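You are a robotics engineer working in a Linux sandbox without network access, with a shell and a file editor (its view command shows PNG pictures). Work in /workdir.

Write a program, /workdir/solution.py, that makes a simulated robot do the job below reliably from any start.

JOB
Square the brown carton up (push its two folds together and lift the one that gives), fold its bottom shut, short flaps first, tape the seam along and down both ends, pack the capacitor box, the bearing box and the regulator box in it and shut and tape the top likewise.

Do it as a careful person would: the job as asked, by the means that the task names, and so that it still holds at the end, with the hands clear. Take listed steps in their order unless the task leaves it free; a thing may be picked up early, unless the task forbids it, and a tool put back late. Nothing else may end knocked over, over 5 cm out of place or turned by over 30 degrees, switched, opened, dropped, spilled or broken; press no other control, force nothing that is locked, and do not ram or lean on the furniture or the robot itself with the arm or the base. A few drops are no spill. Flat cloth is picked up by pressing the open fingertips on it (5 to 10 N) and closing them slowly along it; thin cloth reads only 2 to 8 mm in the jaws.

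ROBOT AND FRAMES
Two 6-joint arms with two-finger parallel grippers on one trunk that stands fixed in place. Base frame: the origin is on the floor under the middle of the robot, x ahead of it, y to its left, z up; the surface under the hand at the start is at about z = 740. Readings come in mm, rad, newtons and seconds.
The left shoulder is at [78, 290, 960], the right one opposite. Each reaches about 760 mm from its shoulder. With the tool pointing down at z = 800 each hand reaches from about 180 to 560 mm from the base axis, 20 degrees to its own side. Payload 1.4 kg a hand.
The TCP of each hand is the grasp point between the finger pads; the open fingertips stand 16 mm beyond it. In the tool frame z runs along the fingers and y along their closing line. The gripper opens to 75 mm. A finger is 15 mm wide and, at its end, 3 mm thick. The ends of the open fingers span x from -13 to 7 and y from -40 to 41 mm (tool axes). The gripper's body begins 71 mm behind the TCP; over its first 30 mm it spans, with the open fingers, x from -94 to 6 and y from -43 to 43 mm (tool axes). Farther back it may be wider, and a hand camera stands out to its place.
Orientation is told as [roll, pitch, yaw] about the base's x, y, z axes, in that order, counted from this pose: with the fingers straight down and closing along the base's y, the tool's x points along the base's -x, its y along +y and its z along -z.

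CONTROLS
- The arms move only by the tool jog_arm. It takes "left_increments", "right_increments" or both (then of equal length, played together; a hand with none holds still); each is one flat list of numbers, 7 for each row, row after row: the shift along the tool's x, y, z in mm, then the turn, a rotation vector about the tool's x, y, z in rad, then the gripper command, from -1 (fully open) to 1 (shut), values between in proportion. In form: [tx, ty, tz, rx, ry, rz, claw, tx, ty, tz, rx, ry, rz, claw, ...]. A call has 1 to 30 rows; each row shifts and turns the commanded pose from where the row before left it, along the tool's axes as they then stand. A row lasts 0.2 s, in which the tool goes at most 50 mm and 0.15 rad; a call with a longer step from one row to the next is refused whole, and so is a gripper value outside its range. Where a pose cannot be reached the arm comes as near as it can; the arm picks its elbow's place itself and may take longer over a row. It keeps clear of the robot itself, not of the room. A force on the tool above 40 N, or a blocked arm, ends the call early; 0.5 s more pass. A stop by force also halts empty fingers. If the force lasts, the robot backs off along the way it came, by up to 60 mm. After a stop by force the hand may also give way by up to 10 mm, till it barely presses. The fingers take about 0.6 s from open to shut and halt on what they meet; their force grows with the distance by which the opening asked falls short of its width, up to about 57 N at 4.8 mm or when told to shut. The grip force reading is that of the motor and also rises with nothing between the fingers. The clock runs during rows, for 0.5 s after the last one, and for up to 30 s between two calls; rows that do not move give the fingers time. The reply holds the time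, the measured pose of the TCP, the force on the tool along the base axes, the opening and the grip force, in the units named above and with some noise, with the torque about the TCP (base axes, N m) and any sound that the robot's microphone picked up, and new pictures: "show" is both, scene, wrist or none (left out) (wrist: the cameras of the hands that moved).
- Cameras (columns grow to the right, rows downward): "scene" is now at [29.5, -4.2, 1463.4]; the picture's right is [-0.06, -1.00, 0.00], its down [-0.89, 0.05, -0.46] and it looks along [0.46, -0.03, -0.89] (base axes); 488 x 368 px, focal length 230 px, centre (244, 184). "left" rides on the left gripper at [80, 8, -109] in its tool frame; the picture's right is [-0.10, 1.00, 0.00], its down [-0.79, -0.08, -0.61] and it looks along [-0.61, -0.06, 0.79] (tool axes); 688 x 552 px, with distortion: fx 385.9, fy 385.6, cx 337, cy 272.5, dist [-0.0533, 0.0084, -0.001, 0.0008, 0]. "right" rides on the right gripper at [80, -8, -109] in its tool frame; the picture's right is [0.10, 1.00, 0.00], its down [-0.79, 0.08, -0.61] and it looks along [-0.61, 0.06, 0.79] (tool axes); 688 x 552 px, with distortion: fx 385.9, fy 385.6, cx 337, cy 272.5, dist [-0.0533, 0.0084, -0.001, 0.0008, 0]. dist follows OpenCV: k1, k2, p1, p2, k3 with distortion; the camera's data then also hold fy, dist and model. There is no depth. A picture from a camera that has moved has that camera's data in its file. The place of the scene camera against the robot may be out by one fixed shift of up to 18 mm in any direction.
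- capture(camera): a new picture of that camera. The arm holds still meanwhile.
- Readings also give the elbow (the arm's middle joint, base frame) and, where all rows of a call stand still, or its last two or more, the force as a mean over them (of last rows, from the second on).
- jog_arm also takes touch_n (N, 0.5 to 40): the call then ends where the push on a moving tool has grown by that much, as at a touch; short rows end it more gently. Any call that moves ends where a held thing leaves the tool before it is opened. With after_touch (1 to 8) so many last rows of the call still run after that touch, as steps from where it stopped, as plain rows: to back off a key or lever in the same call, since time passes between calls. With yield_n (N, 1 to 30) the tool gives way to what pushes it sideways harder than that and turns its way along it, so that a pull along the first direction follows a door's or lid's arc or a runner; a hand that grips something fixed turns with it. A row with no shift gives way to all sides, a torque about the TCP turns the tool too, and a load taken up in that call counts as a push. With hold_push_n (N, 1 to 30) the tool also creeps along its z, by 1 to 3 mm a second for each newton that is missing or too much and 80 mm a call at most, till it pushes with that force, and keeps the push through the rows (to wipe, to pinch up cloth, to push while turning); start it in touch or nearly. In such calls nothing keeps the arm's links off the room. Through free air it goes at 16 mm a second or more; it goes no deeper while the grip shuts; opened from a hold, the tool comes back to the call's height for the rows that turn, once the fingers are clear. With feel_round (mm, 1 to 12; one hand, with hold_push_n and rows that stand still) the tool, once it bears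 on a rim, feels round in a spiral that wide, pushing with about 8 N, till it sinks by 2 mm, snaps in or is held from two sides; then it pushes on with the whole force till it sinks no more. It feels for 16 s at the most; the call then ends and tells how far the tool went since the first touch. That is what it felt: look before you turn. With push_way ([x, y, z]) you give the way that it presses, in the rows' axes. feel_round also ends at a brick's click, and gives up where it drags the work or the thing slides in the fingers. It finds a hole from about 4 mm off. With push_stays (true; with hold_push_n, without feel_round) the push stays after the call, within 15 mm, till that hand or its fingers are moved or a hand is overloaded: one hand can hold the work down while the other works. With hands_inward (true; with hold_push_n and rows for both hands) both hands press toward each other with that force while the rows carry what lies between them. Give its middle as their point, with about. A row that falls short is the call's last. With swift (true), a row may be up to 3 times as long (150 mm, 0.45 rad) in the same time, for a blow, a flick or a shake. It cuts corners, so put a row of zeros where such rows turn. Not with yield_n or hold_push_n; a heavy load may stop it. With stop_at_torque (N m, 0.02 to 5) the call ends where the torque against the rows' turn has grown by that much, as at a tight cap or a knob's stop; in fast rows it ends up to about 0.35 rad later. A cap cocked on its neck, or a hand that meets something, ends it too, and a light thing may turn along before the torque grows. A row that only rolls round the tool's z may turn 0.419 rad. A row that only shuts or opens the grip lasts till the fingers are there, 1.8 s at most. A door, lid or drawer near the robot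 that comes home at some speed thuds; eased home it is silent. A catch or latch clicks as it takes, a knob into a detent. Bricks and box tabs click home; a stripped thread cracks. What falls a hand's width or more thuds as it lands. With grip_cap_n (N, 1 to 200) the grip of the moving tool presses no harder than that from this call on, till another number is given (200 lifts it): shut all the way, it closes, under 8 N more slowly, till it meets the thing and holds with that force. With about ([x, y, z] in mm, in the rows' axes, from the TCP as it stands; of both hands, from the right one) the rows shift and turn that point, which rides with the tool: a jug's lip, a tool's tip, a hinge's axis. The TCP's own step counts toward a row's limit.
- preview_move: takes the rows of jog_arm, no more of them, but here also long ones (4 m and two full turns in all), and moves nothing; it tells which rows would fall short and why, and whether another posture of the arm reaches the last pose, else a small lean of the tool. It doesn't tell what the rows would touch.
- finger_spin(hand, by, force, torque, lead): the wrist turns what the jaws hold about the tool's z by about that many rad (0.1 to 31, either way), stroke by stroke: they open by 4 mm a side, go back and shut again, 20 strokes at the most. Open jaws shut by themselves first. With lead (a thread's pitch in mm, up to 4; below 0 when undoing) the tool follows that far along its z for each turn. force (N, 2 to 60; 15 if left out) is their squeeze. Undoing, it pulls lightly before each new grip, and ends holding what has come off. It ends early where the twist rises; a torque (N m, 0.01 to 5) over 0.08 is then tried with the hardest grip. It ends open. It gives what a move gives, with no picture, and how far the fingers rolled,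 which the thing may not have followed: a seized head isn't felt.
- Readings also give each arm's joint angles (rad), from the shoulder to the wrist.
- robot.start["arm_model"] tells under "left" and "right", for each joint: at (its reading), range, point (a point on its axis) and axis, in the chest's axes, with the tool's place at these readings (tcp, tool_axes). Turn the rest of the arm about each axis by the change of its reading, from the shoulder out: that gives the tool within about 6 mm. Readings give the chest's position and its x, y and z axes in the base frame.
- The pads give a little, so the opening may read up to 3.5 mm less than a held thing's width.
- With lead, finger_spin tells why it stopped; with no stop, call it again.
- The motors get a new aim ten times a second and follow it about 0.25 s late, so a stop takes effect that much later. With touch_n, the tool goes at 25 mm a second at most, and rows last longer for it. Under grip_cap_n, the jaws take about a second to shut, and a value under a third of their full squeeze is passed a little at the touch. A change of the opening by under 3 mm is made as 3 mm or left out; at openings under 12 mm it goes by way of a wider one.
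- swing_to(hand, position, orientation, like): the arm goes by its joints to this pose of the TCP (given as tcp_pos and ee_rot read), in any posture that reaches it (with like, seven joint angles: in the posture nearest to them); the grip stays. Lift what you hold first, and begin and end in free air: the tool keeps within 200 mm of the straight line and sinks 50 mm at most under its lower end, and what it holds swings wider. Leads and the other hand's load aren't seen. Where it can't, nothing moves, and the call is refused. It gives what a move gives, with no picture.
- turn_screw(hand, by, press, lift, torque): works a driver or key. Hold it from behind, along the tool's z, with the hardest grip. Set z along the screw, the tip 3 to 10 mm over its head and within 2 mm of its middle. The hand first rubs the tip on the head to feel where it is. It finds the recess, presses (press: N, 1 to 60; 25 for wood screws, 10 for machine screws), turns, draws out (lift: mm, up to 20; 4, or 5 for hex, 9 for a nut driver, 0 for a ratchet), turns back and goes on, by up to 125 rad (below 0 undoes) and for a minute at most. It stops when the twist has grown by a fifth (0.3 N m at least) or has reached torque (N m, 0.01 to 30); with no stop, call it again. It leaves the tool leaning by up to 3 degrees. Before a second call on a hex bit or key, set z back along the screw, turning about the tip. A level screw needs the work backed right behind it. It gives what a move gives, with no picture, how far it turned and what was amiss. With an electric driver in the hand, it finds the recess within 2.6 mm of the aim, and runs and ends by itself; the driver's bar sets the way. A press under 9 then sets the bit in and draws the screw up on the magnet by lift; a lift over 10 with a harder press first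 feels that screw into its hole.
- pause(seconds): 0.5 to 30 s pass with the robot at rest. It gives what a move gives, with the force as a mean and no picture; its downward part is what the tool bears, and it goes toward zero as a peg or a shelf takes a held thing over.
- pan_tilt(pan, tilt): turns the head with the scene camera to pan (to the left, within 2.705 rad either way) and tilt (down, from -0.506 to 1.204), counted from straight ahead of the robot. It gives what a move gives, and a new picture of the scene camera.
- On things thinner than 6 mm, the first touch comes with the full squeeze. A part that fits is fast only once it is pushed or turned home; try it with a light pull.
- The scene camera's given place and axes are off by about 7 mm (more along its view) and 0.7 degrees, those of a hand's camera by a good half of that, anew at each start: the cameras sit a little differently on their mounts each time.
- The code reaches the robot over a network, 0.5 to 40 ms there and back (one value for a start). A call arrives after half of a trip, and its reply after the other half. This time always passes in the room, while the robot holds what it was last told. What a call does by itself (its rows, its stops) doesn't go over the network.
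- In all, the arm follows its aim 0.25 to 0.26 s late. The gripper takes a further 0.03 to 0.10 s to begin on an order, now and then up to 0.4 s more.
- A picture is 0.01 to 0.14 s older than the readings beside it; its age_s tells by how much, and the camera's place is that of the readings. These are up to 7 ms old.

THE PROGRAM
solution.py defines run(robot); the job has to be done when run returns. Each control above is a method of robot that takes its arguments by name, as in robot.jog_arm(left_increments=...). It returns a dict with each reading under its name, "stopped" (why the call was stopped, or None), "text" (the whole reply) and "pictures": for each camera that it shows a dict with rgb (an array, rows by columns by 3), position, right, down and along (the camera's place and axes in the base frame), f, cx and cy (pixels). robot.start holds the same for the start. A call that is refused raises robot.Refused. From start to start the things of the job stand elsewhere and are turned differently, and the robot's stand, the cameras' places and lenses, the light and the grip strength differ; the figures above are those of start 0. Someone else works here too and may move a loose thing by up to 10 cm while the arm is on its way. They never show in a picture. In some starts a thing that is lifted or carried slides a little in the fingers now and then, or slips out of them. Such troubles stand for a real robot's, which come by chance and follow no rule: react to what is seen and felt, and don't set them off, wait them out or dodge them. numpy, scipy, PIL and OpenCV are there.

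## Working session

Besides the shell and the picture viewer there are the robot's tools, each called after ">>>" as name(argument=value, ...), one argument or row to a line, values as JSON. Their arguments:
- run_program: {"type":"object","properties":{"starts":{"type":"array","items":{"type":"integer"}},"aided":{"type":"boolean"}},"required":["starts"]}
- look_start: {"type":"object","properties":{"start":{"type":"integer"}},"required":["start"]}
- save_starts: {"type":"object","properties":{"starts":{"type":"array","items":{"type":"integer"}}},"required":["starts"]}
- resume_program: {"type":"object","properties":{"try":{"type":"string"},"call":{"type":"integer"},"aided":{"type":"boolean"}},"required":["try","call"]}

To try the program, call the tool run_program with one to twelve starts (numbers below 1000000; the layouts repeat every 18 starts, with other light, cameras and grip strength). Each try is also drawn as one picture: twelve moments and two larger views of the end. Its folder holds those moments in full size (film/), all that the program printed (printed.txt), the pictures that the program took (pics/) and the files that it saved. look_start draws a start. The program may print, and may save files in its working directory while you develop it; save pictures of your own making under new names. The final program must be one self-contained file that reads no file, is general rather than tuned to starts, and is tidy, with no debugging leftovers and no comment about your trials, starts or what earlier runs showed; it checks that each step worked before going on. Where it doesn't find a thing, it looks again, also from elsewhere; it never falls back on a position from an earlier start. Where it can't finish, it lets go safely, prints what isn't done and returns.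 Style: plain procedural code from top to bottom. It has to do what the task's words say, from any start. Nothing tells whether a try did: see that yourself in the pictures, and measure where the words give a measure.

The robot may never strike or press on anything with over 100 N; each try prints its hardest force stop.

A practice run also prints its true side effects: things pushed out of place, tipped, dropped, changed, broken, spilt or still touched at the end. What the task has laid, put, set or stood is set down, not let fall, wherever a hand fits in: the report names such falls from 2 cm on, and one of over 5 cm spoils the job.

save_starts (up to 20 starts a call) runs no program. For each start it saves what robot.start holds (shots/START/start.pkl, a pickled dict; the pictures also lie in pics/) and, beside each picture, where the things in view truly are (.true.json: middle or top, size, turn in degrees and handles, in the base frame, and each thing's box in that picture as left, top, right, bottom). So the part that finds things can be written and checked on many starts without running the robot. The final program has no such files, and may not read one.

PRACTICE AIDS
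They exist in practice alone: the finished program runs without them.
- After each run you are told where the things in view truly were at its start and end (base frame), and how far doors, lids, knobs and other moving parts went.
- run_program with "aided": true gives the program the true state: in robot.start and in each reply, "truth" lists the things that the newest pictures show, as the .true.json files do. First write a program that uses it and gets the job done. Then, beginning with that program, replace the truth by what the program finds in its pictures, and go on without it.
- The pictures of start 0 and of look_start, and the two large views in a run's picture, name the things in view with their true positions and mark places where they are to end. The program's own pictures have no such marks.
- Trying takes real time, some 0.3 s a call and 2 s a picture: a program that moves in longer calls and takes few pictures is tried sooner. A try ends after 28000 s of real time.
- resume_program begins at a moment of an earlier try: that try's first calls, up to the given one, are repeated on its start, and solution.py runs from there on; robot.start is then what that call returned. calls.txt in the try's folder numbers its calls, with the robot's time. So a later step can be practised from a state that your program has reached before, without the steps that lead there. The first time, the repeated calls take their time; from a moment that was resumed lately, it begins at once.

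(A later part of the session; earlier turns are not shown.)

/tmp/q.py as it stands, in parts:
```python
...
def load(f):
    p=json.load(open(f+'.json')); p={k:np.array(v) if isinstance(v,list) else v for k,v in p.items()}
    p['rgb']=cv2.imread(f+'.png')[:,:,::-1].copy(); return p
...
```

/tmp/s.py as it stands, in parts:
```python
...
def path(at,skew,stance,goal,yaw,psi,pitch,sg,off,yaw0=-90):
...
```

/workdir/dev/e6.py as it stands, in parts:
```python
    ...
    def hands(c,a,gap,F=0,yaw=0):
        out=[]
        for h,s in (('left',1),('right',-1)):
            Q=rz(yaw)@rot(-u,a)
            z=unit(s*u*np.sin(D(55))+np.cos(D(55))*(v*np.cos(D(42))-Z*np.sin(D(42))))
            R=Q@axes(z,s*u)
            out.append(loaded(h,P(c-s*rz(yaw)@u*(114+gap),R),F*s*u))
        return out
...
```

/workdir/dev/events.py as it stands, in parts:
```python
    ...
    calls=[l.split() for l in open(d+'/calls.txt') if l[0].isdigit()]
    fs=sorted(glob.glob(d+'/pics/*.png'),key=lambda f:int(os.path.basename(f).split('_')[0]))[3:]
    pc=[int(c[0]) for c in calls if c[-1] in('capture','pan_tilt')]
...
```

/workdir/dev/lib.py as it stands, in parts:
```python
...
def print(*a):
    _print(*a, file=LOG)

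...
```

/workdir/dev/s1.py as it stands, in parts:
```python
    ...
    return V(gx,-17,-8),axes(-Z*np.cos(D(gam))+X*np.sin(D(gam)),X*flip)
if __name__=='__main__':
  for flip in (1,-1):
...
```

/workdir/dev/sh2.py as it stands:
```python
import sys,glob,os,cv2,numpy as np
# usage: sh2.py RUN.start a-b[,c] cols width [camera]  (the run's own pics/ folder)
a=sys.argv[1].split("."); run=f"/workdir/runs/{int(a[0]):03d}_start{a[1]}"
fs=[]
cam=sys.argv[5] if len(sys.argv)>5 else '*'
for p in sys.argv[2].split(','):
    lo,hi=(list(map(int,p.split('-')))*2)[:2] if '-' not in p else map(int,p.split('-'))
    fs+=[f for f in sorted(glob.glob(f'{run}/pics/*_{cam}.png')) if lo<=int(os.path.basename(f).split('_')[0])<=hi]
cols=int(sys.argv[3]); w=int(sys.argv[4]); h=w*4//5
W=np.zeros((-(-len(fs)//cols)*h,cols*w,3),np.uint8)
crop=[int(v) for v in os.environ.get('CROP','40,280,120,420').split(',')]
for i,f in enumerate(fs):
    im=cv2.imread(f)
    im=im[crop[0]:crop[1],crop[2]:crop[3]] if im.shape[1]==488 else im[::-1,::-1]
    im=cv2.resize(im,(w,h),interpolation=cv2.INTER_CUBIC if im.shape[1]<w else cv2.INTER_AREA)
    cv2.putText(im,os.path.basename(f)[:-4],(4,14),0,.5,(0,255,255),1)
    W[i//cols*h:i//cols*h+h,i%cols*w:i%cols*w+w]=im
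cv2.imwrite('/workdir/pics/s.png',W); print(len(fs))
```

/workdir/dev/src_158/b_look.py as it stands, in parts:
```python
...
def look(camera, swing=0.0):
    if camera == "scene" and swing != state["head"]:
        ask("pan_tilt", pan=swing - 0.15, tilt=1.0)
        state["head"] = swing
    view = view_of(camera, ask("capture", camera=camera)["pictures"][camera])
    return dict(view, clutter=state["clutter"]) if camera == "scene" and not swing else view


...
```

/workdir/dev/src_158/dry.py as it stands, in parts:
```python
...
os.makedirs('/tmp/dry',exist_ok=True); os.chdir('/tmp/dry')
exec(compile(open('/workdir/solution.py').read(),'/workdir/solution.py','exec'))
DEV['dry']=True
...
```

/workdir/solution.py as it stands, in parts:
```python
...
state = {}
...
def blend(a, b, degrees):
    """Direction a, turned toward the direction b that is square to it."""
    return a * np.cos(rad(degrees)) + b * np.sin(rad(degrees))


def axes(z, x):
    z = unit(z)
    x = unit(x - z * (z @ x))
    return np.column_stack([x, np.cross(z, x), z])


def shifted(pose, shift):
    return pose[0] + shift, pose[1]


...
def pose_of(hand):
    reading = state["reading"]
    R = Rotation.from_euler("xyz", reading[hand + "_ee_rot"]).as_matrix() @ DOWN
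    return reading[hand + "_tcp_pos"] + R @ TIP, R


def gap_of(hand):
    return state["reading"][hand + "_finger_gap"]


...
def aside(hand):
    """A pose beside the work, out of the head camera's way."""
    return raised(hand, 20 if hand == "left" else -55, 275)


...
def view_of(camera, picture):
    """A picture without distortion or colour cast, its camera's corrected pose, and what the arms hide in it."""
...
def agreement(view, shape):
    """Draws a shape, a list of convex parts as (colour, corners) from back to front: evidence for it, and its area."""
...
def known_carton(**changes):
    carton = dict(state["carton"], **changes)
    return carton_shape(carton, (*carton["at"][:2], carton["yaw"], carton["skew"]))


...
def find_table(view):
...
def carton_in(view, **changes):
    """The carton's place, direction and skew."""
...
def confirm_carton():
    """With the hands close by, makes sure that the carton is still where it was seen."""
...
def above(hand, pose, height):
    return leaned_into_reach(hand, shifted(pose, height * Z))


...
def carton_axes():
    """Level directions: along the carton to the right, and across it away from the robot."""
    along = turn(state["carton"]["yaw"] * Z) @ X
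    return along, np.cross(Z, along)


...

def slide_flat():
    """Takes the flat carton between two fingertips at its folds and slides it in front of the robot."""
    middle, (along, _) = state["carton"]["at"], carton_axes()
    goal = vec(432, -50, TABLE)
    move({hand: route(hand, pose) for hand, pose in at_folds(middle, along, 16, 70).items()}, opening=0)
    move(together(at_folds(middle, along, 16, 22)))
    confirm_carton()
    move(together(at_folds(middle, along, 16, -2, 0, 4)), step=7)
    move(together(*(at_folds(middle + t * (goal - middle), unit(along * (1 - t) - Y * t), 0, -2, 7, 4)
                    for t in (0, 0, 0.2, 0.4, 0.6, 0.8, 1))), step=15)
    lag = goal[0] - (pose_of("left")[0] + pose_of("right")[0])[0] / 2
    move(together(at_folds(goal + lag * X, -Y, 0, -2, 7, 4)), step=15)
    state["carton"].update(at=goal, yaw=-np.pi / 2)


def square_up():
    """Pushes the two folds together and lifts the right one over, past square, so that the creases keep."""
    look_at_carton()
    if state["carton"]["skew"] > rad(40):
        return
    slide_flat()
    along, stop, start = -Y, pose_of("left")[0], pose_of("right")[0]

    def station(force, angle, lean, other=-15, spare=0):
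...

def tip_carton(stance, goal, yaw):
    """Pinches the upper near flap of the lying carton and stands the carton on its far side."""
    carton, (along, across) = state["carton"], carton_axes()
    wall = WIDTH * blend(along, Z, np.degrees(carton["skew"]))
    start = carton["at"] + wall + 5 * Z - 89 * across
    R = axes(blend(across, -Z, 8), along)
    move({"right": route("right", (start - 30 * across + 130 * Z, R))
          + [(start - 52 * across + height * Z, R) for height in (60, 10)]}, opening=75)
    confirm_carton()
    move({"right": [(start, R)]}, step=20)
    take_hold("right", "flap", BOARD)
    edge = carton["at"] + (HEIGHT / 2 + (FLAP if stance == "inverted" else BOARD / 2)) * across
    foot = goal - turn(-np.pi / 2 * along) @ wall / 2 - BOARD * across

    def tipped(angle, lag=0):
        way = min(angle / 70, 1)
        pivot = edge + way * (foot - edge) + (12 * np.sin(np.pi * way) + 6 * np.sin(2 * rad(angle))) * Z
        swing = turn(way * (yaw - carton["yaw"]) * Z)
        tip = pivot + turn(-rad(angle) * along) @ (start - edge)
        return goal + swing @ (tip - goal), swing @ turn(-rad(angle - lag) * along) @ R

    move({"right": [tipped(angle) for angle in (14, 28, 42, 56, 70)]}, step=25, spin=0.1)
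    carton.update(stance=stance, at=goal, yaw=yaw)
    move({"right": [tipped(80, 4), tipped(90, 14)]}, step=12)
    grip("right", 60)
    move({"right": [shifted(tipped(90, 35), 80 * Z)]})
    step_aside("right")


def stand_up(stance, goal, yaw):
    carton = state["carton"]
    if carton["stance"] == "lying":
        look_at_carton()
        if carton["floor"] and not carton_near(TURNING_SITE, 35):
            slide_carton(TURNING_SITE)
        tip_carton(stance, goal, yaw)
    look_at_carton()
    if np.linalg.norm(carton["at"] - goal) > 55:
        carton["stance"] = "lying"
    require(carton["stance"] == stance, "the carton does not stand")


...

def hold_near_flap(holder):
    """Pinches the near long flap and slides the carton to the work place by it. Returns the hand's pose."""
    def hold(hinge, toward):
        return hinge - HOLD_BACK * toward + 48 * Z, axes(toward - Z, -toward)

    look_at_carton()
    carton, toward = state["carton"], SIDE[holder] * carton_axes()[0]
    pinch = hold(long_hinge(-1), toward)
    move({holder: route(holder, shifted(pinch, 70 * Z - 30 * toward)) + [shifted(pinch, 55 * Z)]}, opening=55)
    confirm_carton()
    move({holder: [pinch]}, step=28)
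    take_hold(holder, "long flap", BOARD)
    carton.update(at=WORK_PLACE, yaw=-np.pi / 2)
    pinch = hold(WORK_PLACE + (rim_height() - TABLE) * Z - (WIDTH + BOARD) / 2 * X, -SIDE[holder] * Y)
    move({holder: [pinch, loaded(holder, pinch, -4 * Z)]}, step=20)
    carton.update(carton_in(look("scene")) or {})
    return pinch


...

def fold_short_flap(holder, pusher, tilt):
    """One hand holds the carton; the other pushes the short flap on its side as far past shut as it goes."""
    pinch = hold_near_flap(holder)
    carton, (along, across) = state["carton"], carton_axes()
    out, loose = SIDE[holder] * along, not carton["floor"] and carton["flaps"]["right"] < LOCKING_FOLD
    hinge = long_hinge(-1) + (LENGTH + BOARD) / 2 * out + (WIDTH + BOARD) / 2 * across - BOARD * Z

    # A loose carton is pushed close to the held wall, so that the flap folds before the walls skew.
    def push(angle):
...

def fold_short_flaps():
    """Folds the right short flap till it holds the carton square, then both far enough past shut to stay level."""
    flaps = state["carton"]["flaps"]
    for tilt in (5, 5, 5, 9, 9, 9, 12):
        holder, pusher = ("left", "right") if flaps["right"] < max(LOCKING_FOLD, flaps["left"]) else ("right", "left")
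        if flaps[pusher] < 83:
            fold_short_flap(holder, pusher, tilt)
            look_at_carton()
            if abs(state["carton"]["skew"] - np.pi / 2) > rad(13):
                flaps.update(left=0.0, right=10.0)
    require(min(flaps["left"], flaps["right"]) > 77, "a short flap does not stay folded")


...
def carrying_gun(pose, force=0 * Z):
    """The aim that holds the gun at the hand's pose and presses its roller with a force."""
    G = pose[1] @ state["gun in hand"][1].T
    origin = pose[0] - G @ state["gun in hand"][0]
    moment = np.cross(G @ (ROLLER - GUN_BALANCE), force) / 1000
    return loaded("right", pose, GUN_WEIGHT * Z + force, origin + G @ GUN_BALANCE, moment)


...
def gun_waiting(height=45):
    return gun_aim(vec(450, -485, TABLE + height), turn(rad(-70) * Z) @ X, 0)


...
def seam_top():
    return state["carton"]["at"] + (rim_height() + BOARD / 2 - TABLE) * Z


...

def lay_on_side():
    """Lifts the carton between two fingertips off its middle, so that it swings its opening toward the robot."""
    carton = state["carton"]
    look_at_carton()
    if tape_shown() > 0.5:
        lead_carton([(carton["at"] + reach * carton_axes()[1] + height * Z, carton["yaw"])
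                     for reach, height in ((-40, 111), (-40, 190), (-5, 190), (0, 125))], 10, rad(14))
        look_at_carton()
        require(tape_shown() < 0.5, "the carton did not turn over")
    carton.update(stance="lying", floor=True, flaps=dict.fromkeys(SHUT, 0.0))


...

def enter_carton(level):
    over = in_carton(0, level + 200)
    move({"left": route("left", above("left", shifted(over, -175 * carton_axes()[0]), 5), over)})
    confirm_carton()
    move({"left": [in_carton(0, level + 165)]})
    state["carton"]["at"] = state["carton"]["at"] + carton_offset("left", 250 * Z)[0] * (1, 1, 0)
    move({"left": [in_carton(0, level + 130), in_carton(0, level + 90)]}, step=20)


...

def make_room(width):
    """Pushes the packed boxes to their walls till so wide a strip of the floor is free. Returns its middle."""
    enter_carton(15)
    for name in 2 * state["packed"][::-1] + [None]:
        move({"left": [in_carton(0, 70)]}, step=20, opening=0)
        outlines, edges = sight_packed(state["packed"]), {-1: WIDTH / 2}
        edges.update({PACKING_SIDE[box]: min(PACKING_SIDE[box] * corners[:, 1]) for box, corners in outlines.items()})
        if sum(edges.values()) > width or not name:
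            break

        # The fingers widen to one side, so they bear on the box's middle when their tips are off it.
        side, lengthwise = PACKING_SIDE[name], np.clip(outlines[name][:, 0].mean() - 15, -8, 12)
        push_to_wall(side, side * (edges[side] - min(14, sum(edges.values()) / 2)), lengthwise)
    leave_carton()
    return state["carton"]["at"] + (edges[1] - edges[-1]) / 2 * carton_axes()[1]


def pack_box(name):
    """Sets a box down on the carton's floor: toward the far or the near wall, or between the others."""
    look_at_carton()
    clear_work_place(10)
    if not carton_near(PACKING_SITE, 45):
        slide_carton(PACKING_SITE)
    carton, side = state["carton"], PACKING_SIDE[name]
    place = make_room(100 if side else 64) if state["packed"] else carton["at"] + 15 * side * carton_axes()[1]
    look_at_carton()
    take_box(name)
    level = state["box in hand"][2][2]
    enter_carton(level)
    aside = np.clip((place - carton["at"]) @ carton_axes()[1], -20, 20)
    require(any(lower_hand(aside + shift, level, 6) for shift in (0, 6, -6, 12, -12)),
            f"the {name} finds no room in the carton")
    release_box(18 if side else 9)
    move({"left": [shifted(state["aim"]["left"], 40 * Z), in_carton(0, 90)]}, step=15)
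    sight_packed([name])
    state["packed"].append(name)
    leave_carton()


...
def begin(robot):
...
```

```bash
cd /workdir && cp -r src dev/src_160; ls runs/163_start271/pics | grep png | tail -42 | tr '\n' ' '; sed -n 335,473p solution.py; sed -n 514,546p solution.py
```

```text
522_left.png 530_left.png 533_scene.png 535_scene.png 539_scene.png 541_right.png 561_scene.png 562_scene.png 564_scene.png 568_scene.png 570_left.png 590_scene.png 591_scene.png 593_right.png 599_scene.png 601_scene.png 610_scene.png 612_scene.png 627_scene.png 635_scene.png 636_scene.png 638_scene.png 642_scene.png 643_scene.png 645_right.png 652_scene.png 661_scene.png 663_scene.png 672_scene.png 674_scene.png 683_scene.png 685_scene.png 694_scene.png 696_scene.png 705_scene.png 707_scene.png 716_scene.png 718_scene.png 733_scene.png 734_scene.png 736_right.png 743_scene.png def table_colour(view, rgb):
    """The common colour nearest to grey among the places where the bare table should show."""
    seen = 1 + sample(view, rgb, state["bare table"])[sample(view, view["hidden"], state["bare table"]) == 0]
    require(len(seen) > 8, "a camera does not see the table")
    colour = np.ones(3)
    for _ in range(4):
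        colour = np.median(seen[np.argsort(np.ptp(np.log(seen / colour), axis=1))[:len(seen) * 4 // 9]], axis=0)
    return colour


def view_of(camera, picture):
    """A picture without distortion or colour cast, its camera's corrected pose, and what the arms hide in it."""
    zoom = 2 if camera == "scene" else 1
    K = vec((picture["f"], 0, picture["cx"]), (0, picture.get("fy", picture["f"]), picture["cy"]), Z)
    rgb = cv2.undistort(picture["rgb"], K, vec(*picture.get("dist", [0] * 5)))
    rgb = cv2.GaussianBlur(cv2.resize(rgb.astype(np.float32), None, fx=zoom, fy=zoom), (0, 0), 0.8)
    shift, twist = state["mounts"].get(camera, np.zeros((2, 3)))
    R = np.column_stack([picture["right"], picture["down"], picture["along"]])
    view = {"place": picture["position"] + R @ shift, "axes": R @ turn(twist), "f": zoom * K[0, 0],
            "centre": zoom * (K[:2, 2] + 0.5) - 0.5, "hidden": np.zeros(rgb.shape[:2], np.uint8),
            "glare": rgb.max(2) > 240, "clutter": False, "evidence": {}}
    for hand in SIDE:
        spheres = arm_spheres(hand, solve_arm(hand, pose_of(hand))[0], gap_of(hand))
        depths = (spheres[:, :3] - view["place"]) @ view["axes"][:, 2]
        for spot, radius, depth in zip(project(view, spheres[:, :3]), spheres[:, 3] + 4 * zoom, depths):
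            if depth > radius + 45:
                cv2.circle(view["hidden"], spot.astype(int), int(view["f"] * radius / depth), 1, -1)
    cv2.fillConvexPoly(view["hidden"], project(view, SHOULDER_PLATE).astype(np.int32), int(camera == "scene"))
    if camera not in state["white"]:
        state["white"][camera] = table_colour(view, rgb)
    view["rgb"] = rgb / state["white"][camera]
    view["hsv"] = cv2.cvtColor(view["rgb"], cv2.COLOR_RGB2HSV)
    return view


def look(camera, swing=0.0):
    if camera == "scene" and swing != state["head"]:
        ask("pan_tilt", pan=swing - 0.15, tilt=1.0)
        state["head"] = swing
    view = view_of(camera, ask("capture", camera=camera)["pictures"][camera])
    return dict(view, clutter=state["clutter"]) if camera == "scene" and not swing else view


def project(view, points):
    local = (points - view["place"]) @ view["axes"]
    return view["centre"] + view["f"] * local[..., :2] / np.maximum(local[..., 2:], 20)


def point_at(view, pixel, height):
    ray = view["axes"] @ (*(pixel - view["centre"]) / view["f"], 1)
    return view["place"] + ray * (height - view["place"][2]) / min(ray[2], -0.01)


def sample(view, image, points):
    columns, rows = project(view, points).round().astype(int).T
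    inside = (columns >= 0) & (rows >= 0) & (columns < image.shape[1]) & (rows < image.shape[0])
    return image[rows[inside], columns[inside]]


def likeness(view, colour):
    """How well each pixel matches a colour, from 0 to 1."""
    hue, saturation, value = cv2.split(view["hsv"])
    if colour == "shade":
        return np.clip(3 - 10 * value, 0, 1) * (1 - view["hidden"])
    middle, spread, least = COLOURS[colour]
    if colour in GLOSSY:
        saturation = saturation * np.maximum(value, 1) ** 2
    return (np.clip((spread - abs(wrapped(hue - middle, 360))) / 6 + 0.5, 0, 1)
            * np.clip((saturation - least) / 0.14 + 0.5, 0, 1) * (value > 0.12))


def evidence(view, colour):
    """For each pixel: 1 for the colour, -1 for background, and near 0 for what may be in front of it."""
    if colour not in view["evidence"]:
        match = likeness(view, colour)
        _, saturation, value = cv2.split(view["hsv"])
        unclear = view["hidden"] | (value < 0.2) | (view["glare"] & (value > 1.15) & (colour in BOXES))
        against = np.where(unclear, 0.05, np.where(saturation > 0.33, 0.5, 1))

        # What is seen nearly level may stand beyond the table, and counts less.
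        rays = (np.dstack(np.indices(match.shape)[::-1]) - view["centre"]) / view["f"]
        trust = np.where(rays @ view["axes"][2, :2] + view["axes"][2, 2] > -0.35, 0.3, 1)
        trust = np.where(view["clutter"] & (colour == "card"), 0, trust)
        view["evidence"][colour] = (match * trust - (1 - match) * against).astype(np.float32)
    return view["evidence"][colour]


def agreement(view, shape):
    """Draws a shape, a list of convex parts as (colour, corners) from back to front: evidence for it, and its area."""
    outlines = [project(view, corners) for _, corners in shape]
    spots, size = np.vstack(outlines), view["hidden"].shape[::-1]
    low, high = (np.clip(limit, 0, size).astype(int) for limit in (spots.min(0), spots.max(0) + 2))
    if (high <= low).any():
        return 0.0, 1
    canvas = np.zeros((high - low)[::-1], np.uint8)
    colours = [None] + list({colour for colour, _ in shape if colour})
    for (colour, _), outline in zip(shape, outlines):
        hull = cv2.convexHull((16 * (outline - low)).astype(np.int32))
        cv2.fillConvexPoly(canvas, hull, colours.index(colour), shift=4)
    window = np.s_[low[1]:high[1], low[0]:high[0]]
    total = sum(float(np.sum(evidence(view, colour)[window], where=canvas == i))
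                for i, colour in enumerate(colours) if colour)
    return total, 1 + cv2.countNonZero(canvas)


def fit(view, shape_of, guess, steps, stiffness=0.0):
    """Adjusts the numbers of a shape until it covers its colours: numbers, evidence, and evidence per pixel."""
    area = agreement(view, shape_of(vec(*guess)))[1]

    def cost(change):
        return np.sum(stiffness * change ** 2) - agreement(view, shape_of(guess + change * steps))[0] / area

    change = np.zeros(len(steps))
    for size in (1, -0.5, 0.25):
        simplex = change + size * np.eye(len(steps) + 1, len(steps), -1)
        change = minimize(cost, change, method="Nelder-Mead",
                          options={"initial_simplex": simplex, "xatol": 0.04, "fatol": 1, "maxfev": 60 * len(steps)}).x
    numbers = guess + change * steps
    total, area = agreement(view, shape_of(numbers))
    return numbers, total, total / area


def best_fit(view, kinds, steps, stiffness=0.0):
    """Fits each (label, shape function, guesses): the winner's label, numbers and evidence per pixel."""
    fits = [(label, *fit(view, shape_of, guess, steps, stiffness)) for label, shape_of, guesses in kinds
            for guess in sorted(guesses, key=lambda guess: -agreement(view, shape_of(vec(*guess)))[0])[:2]]
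    label, numbers, _, share = max(fits, key=lambda result: result[2], default=(None, None, 0, 0))
    return label, numbers, share


def displacement(view, shape, pivot):
    """The small shift and turn about a pivot that bring a shape onto its picture, and the evidence per pixel."""
    def moved(numbers):
        return [(colour, pivot + numbers[:3] + (corners - pivot) @ turn(numbers[3:]).T) for colour, corners in shape]

    numbers, _, share = fit(view, moved, np.zeros(6), (7, 7, 7, 0.1, 0.1, 0.1), 0.006)
    return numbers[:3], turn(numbers[3:]), share


def carton_shape(carton, numbers):
    x, y, yaw, skew = numbers
    along, across, _ = turn(yaw * Z).T
    lying = carton["stance"] == "lying"
    up, side = (-across, Z) if lying else (Z, across)
    slant, normal = np.cos(skew) * along + np.sin(skew) * side, np.sin(skew) * along - np.cos(skew) * side
    length, width = (LENGTH / 2 + BOARD * np.sin(skew)) * along, (WIDTH / 2 + BOARD * np.sin(skew)) * slant
    depth = (HEIGHT + (BOARD / 2 if carton["floor"] else FLAP)) * up
    rim = vec(x, y, TABLE) + (width + HEIGHT / 2 * up + 2 * BOARD * np.cos(skew) ** 2 * Z if lying else depth)
    floor = rim - depth + vec(length + width, length - width, width - length, -length - width)
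    shape = [("card", floor)] if carton["floor"] else []
    for name, hinge, half, inward in (("near", rim - width, length, side), ("far", rim + width, length, -side),
                                      ("left", rim - length, width, normal), ("right", rim + length, width, -normal)):
        for reach in (-depth, FLAP * blend(up, inward, carton["flaps"][name])):
            shape.append(("card", hinge + vec(half, -half, reach + half, reach - half)))
    return shape


def known_carton(**changes):
    carton = dict(state["carton"], **changes)
    return carton_shape(carton, (*carton["at"][:2], carton["yaw"], carton["skew"]))


# Colour, corners, and a point that ranks the part from back to front.
GUN_PARTS = (("red", prism(itertools.product((-154, -29), (-28, -6)), -10, 20), (-93, -17, 0)),
             ("tape", prism(disc(33, 7.5, 55), -20, 26), (33, 7.5, 0)),
             ("tape", prism(disc(141.5, -50.5, 12) + [(45, -47)], -22, 24), (110, -50, 0)),
             ("red", prism(disc(33, 7.5, 37), 26, 29), (0, 0, 2000)),
             ("red", prism(disc(33, 7.5, 37), -21, -20), (0, 0, -2000)),
             (None, prism([(-45, 20), (-45, -30), (140, -62), (152, -48), (132, -24), (45, 20)], -29, -27),
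              (0, 0, -3000)))
```

```bash
cd /workdir && CROP=70,280,150,412 python3 dev/sh2.py 163.271 642,652,661,663,718,733 3 500 scene
```

```text
6
```

View /workdir/pics/s.png

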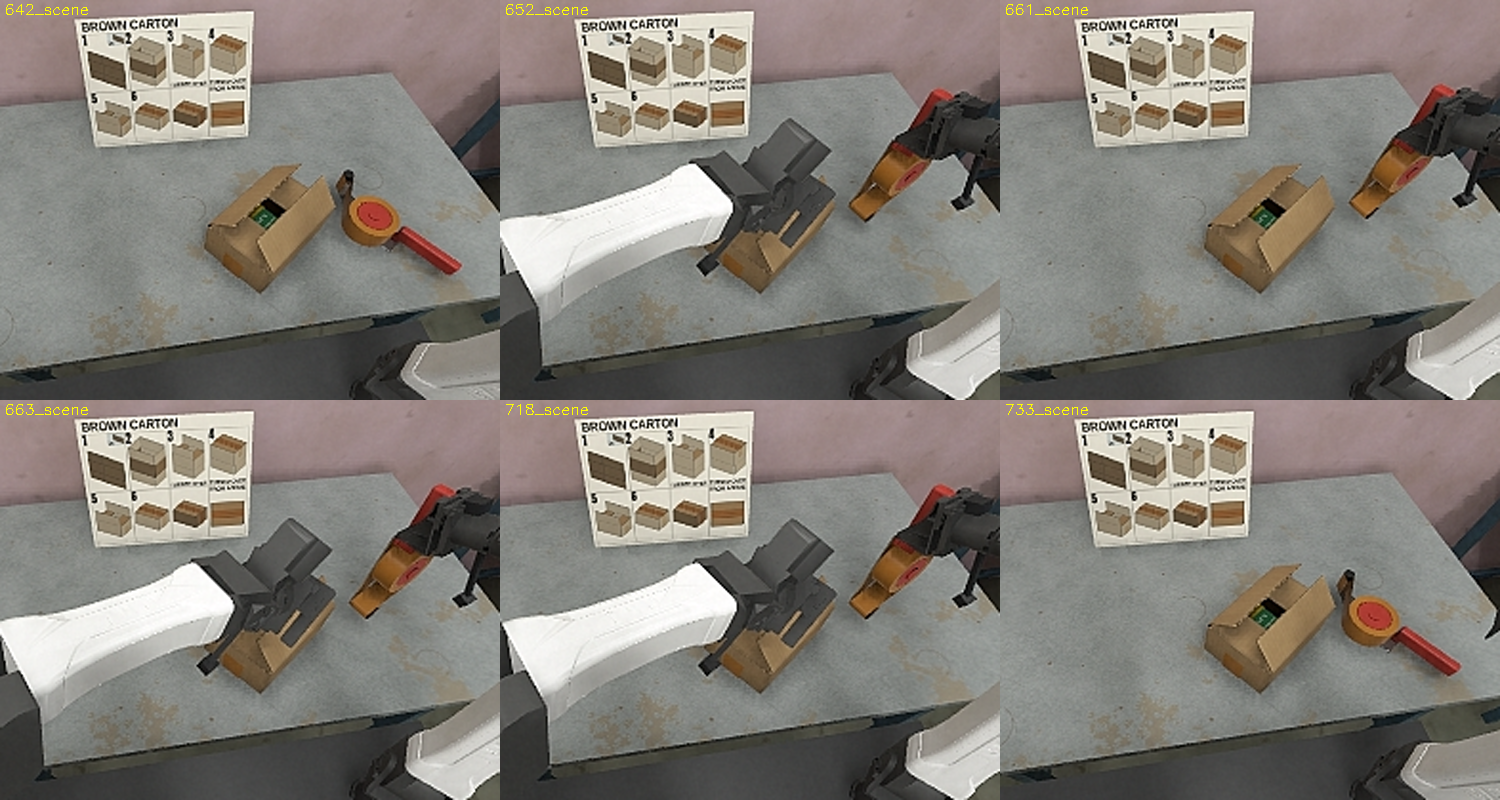

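```bash
cd /workdir && cat > dev/confirm.py <<'E'
import sys,importlib.util,numpy as np,pickle,glob,json,os,re,cv2
from scipy.spatial.transform import Rotation
from multiprocessing import Pool
spec=importlib.util.spec_from_file_location('s',sys.argv[1]); s=importlib.util.module_from_spec(spec); spec.loader.exec_module(s)
class Rb: pass
X,Y,Z=s.X,s.Y,s.Z
def pic(f): return dict(json.load(open(f[:-3]+'json')),rgb=cv2.imread(f)[...,::-1].copy())
def put(h,p,gap):
    s.state['reading'].update({h+'_tcp_pos':p[0]-p[1]@s.TIP,h+'_ee_rot':Rotation.from_matrix(p[1]@s.DOWN).as_euler('xyz'),h+'_finger_gap':gap})
def one(d):
    fs=sorted(glob.glob(d+'/pics/*.png'),key=lambda f:int(os.path.basename(f).split('_')[0])); seq=''.join(os.path.basename(f).split('_')[1][0] for f in fs)
    if d.endswith('271'): free,hid=d+'/pics/661_scene.png',d+'/pics/663_scene.png'
    else:
        k=seq.rindex('lsl'); hid=fs[k-1]; free=fs[seq.rindex('s',0,k-1)]
    r=Rb(); r.start=pickle.load(open('shots/0/start.pkl','rb')); r.Refused=Exception
    s.begin(r); st=s.state; st['gun in hand']=s.GUN_GRASP
    st['carton'].update(stance='upright',floor=True,skew=np.pi/2,flaps=dict(s.SHUT,near=43.,far=43.),**s.TAPE_SITE)
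    put('left',s.aside('left'),75); put('right',s.shifted(s.gun_waiting(),-25*Z),22)
    v=s.view_of('scene',pic(free)); s.find_table(v); st['carton'].update(s.carton_in(v)); t0,a0=s.agreement(v,s.known_carton())
    along=s.carton_axes()[0]; spot=s.seam_top()-40*along
    R=s.above('left',(spot,s.axes(along-Z,-along)),90)[1]; put('left',(spot-35*along+95*Z,R),75)
    v=s.view_of('scene',pic(hid)); seen=s.carton_in(v); here,area=s.agreement(v,s.known_carton())
    out=f"{d[-12:]} free {t0/a0:.2f} here {here/area:.2f} "+(f"there {s.agreement(v,s.known_carton(**seen))[0]/area:.2f} shift {np.linalg.norm(seen['at']-st['carton']['at']):.0f}" if seen else 'NONE')
    s.look=lambda c:v; at=st['carton']['at']; res=''
    for sh in [0*X]+[r*s.blend(X,Y,a) for r in (25,50,100) for a in range(0,360,90)]*(len(sys.argv)>3):
        st['carton']['at']=at+sh
        try: s.confirm_carton(); res+='o'
        except RuntimeError: res+='X'
    return out+' '+res
if __name__=='__main__':
    ds=[d for r in sys.argv[2].split(',') for d in sorted(glob.glob(f'runs/{r}_start*')) if not d.endswith('222')]
    with Pool(4) as p: print('\n'.join(p.map(one,ds)))
E
python3 dev/confirm.py dev/final_160.py 153,156,158,163; grep -n "confirm_carton()\|carton_in(" solution.py; sed -n 479,492p solution.py
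```

```text
153_start208 free 0.90 here 0.54 there 0.54 shift 2 o
153_start209 free 0.89 here 0.74 there 0.75 shift 1 o
153_start210 free 0.69 here 0.39 there 0.45 shift 14 o
153_start211 free 0.85 here 0.68 there 0.68 shift 1 o
153_start212 free 0.83 here 0.69 there 0.69 shift 2 o
153_start213 free 0.86 here 0.67 there 0.67 shift 1 o
153_start214 free 0.67 here 0.47 there 0.53 shift 15 o
153_start215 free 0.88 here 0.72 there 0.72 shift 1 o
153_start216 free 0.86 here 0.65 there 0.65 shift 1 o
153_start217 free 0.88 here 0.38 there 0.38 shift 2 o
153_start218 free 0.88 here 0.45 there 0.46 shift 2 o
153_start219 free 0.68 here 0.55 there 0.59 shift 11 o
156_start220 free 0.90 here 0.71 there 0.71 shift 2 o
156_start221 free 0.88 here 0.67 there 0.68 shift 1 o
156_start223 free 0.74 here 0.57 there 0.63 shift 14 o
156_start224 free 0.91 here 0.47 there 0.48 shift 4 o
156_start225 free 0.67 here 0.58 there 0.62 shift 10 o
156_start238 free 0.91 here 0.75 there 0.75 shift 2 o
156_start239 free 0.83 here 0.63 there 0.64 shift 3 o
156_start240 free 0.87 here 0.65 there 0.65 shift 4 o
156_start241 free 0.73 here 0.61 there 0.67 shift 14 o
156_start242 free 0.69 here 0.46 there 0.51 shift 14 o
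156_start243 free 0.90 here 0.62 there 0.62 shift 3 o
158_start244 free 0.87 here 0.58 there 0.58 shift 3 o
158_start245 free 0.88 here 0.75 there 0.75 shift 0 o
158_start246 free 0.70 here 0.37 there 0.40 shift 12 o
158_start247 free 0.84 here 0.64 there 0.64 shift 2 o
158_start248 free 0.87 here 0.71 there 0.71 shift 1 o
158_start249 free 0.86 here 0.66 there 0.66 shift 2 o
158_start250 free 0.90 here 0.53 there 0.54 shift 4 o
158_start251 free 0.88 here 0.76 there 0.76 shift 1 o
158_start252 free 0.88 here 0.70 there 0.70 shift 3 o
158_start253 free 0.67 here 0.33 there 0.37 shift 13 o
158_start254 free 0.86 here 0.49 there 0.50 shift 1 o
158_start255 free 0.70 here 0.59 there 0.64 shift 13 o
163_start256 free 0.72 here 0.67 there 0.75 shift 17 X
163_start257 free 0.89 here 0.68 there 0.68 shift 1 o
163_start258 free 0.87 here 0.65 there 0.65 shift 2 o
163_start259 free 0.89 here 0.71 there 0.71 shift 1 o
163_start260 free 0.70 here 0.44 there 0.50 shift 14 o
163_start261 free 0.85 here 0.64 there 0.64 shift 1 o
163_start269 free 0.89 here 0.75 there 0.75 shift 0 o
163_start270 free 0.92 here 0.67 there 0.68 shift 3 o
163_start271 free 0.90 here 0.25 NONE X
163_start272 free 0.88 here 0.48 there 0.49 shift 2 o
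163_start273 free 0.67 here 0.55 there 0.61 shift 15 o
163_start287 free 0.90 here 0.75 there 0.75 shift 2 o
647:def carton_in(view, **changes):
684:def confirm_carton():
687:    seen = carton_in(view)
939:    confirm_carton()
996:    confirm_carton()
1042:    confirm_carton()
1086:    confirm_carton()
1092:    carton.update(carton_in(look("scene")) or {})
1217:    confirm_carton()
1461:    confirm_carton()
1472:    carton.update(carton_in(look("scene"), flaps=SHUT) or {})
1664:    confirm_carton()
def patches(view, colour, height, least):
    """Places over the table where at least so many square mm of a colour show, largest first."""
    mask = cv2.morphologyEx((likeness(view, colour) > 0.5).astype(np.uint8), cv2.MORPH_CLOSE, np.ones((5, 5)))
    _, _, stats, middles = cv2.connectedComponentsWithStats(mask)
    places = []
    for i in 1 + np.argsort(-stats[1:, cv2.CC_STAT_AREA]):
        place = point_at(view, middles[i], height)
        area = stats[i, cv2.CC_STAT_AREA] * ((place - view["place"]) @ view["axes"][:, 2] / view["f"]) ** 2
        if area > least and inside_table(place) > (-120 if colour == "red" else 0):
            places.append(place)
    return places[:3]


# ---------------------------------------------------------------- shapes of the things
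```

```bash
cd /workdir/src && ./sub b_look.py <<'E'
def carton_in(view, **changes):
===>
def carton_in(view, least=0.3, **changes):
=====
skew=numbers[3]) if share > 0.3 else None
===>
skew=numbers[3]) if share > least else None
=====
def confirm_carton():
...
0.05 * area, "the carton was moved")
===>
def carton_seems_moved():
    """Judges by the little that the head camera sees of the carton past the hands."""
    view = look("scene")
    seen = carton_in(view, least=0.1)
    if not seen:
        return True
    (here, area), (there, _) = agreement(view, known_carton()), agreement(view, known_carton(**seen))
    return np.linalg.norm(seen["at"] - state["carton"]["at"]) > 16 and there - here > 0.05 * area


def confirm_carton():
    """Makes sure that the carton is still where it was seen. A doubt that a clear look has settled does not count."""
    at = state["carton"]["at"]
    if carton_seems_moved() and np.linalg.norm(at - state.pop("doubted place", 0 * Z)) > 6:
        state["doubted place"] = at
        raise RuntimeError("the carton was moved")
E
./mkfinal; cd ..; awk 'length>120' solution.py; python3 dev/confirm.py solution.py 163 shifts; python3 - <<'E'
import re
s=open('/workdir/solution.py').read()
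for n in ('slide_flat','square_up','tip_carton','stand_up','hold_near_flap','fold_short_flap','fold_short_flaps','lay_on_side','enter_carton','make_room','pack_box'):
    b=s[s.index('def '+n+'('):]; b=b[:b.index('\n\n\n')]
    print(n,re.findall(r'\b(look_at_carton|confirm_carton|slide_flat|tip_carton|hold_near_flap|fold_short_flap|lead_carton|slide_carton|enter_carton|make_room|search)\(',b[4+len(n):]))
E
```

```text
 1830 11306 85667 ../solution.py
163_start256 free 0.72 here 0.67 there 0.75 shift 17 XXoXXXXXXXXXX
163_start257 free 0.89 here 0.68 there 0.68 shift 1 oXXXXXXXXXXXX
163_start258 free 0.87 here 0.65 there 0.65 shift 2 oXXXXXXXXXXXX
163_start259 free 0.89 here 0.71 there 0.71 shift 1 oXXXXXXXXXXXX
163_start260 free 0.70 here 0.44 there 0.50 shift 14 oXXXXXXXXXXXX
163_start261 free 0.85 here 0.64 there 0.64 shift 1 oXXXXXXXXXXXX
163_start269 free 0.89 here 0.75 there 0.75 shift 0 oXXXXXXXXXXXX
163_start270 free 0.92 here 0.67 there 0.68 shift 3 oXXXXXXXXXXXX
163_start271 free 0.90 here 0.25 NONE oXXXXXXXXXXXX
163_start272 free 0.88 here 0.48 there 0.49 shift 2 oXXXXXXXXXXXX
163_start273 free 0.67 here 0.55 there 0.61 shift 15 oXoXXXXXXXXXX
163_start287 free 0.90 here 0.75 there 0.75 shift 2 oXXXXXXXXXXXX
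slide_flat ['confirm_carton']
square_up ['look_at_carton', 'slide_flat', 'look_at_carton']
tip_carton ['confirm_carton']
stand_up ['look_at_carton', 'slide_carton', 'tip_carton', 'look_at_carton']
hold_near_flap ['look_at_carton', 'confirm_carton']
fold_short_flap ['hold_near_flap']
fold_short_flaps ['fold_short_flap', 'look_at_carton']
lay_on_side ['look_at_carton', 'lead_carton', 'look_at_carton']
enter_carton ['confirm_carton']
make_room ['enter_carton']
pack_box ['look_at_carton', 'slide_carton', 'make_room', 'look_at_carton', 'enter_carton']
```

```bash
cd /workdir && cp solution.py dev/final_164.py && cp -r src dev/src_164
```

```text
(no output)
```

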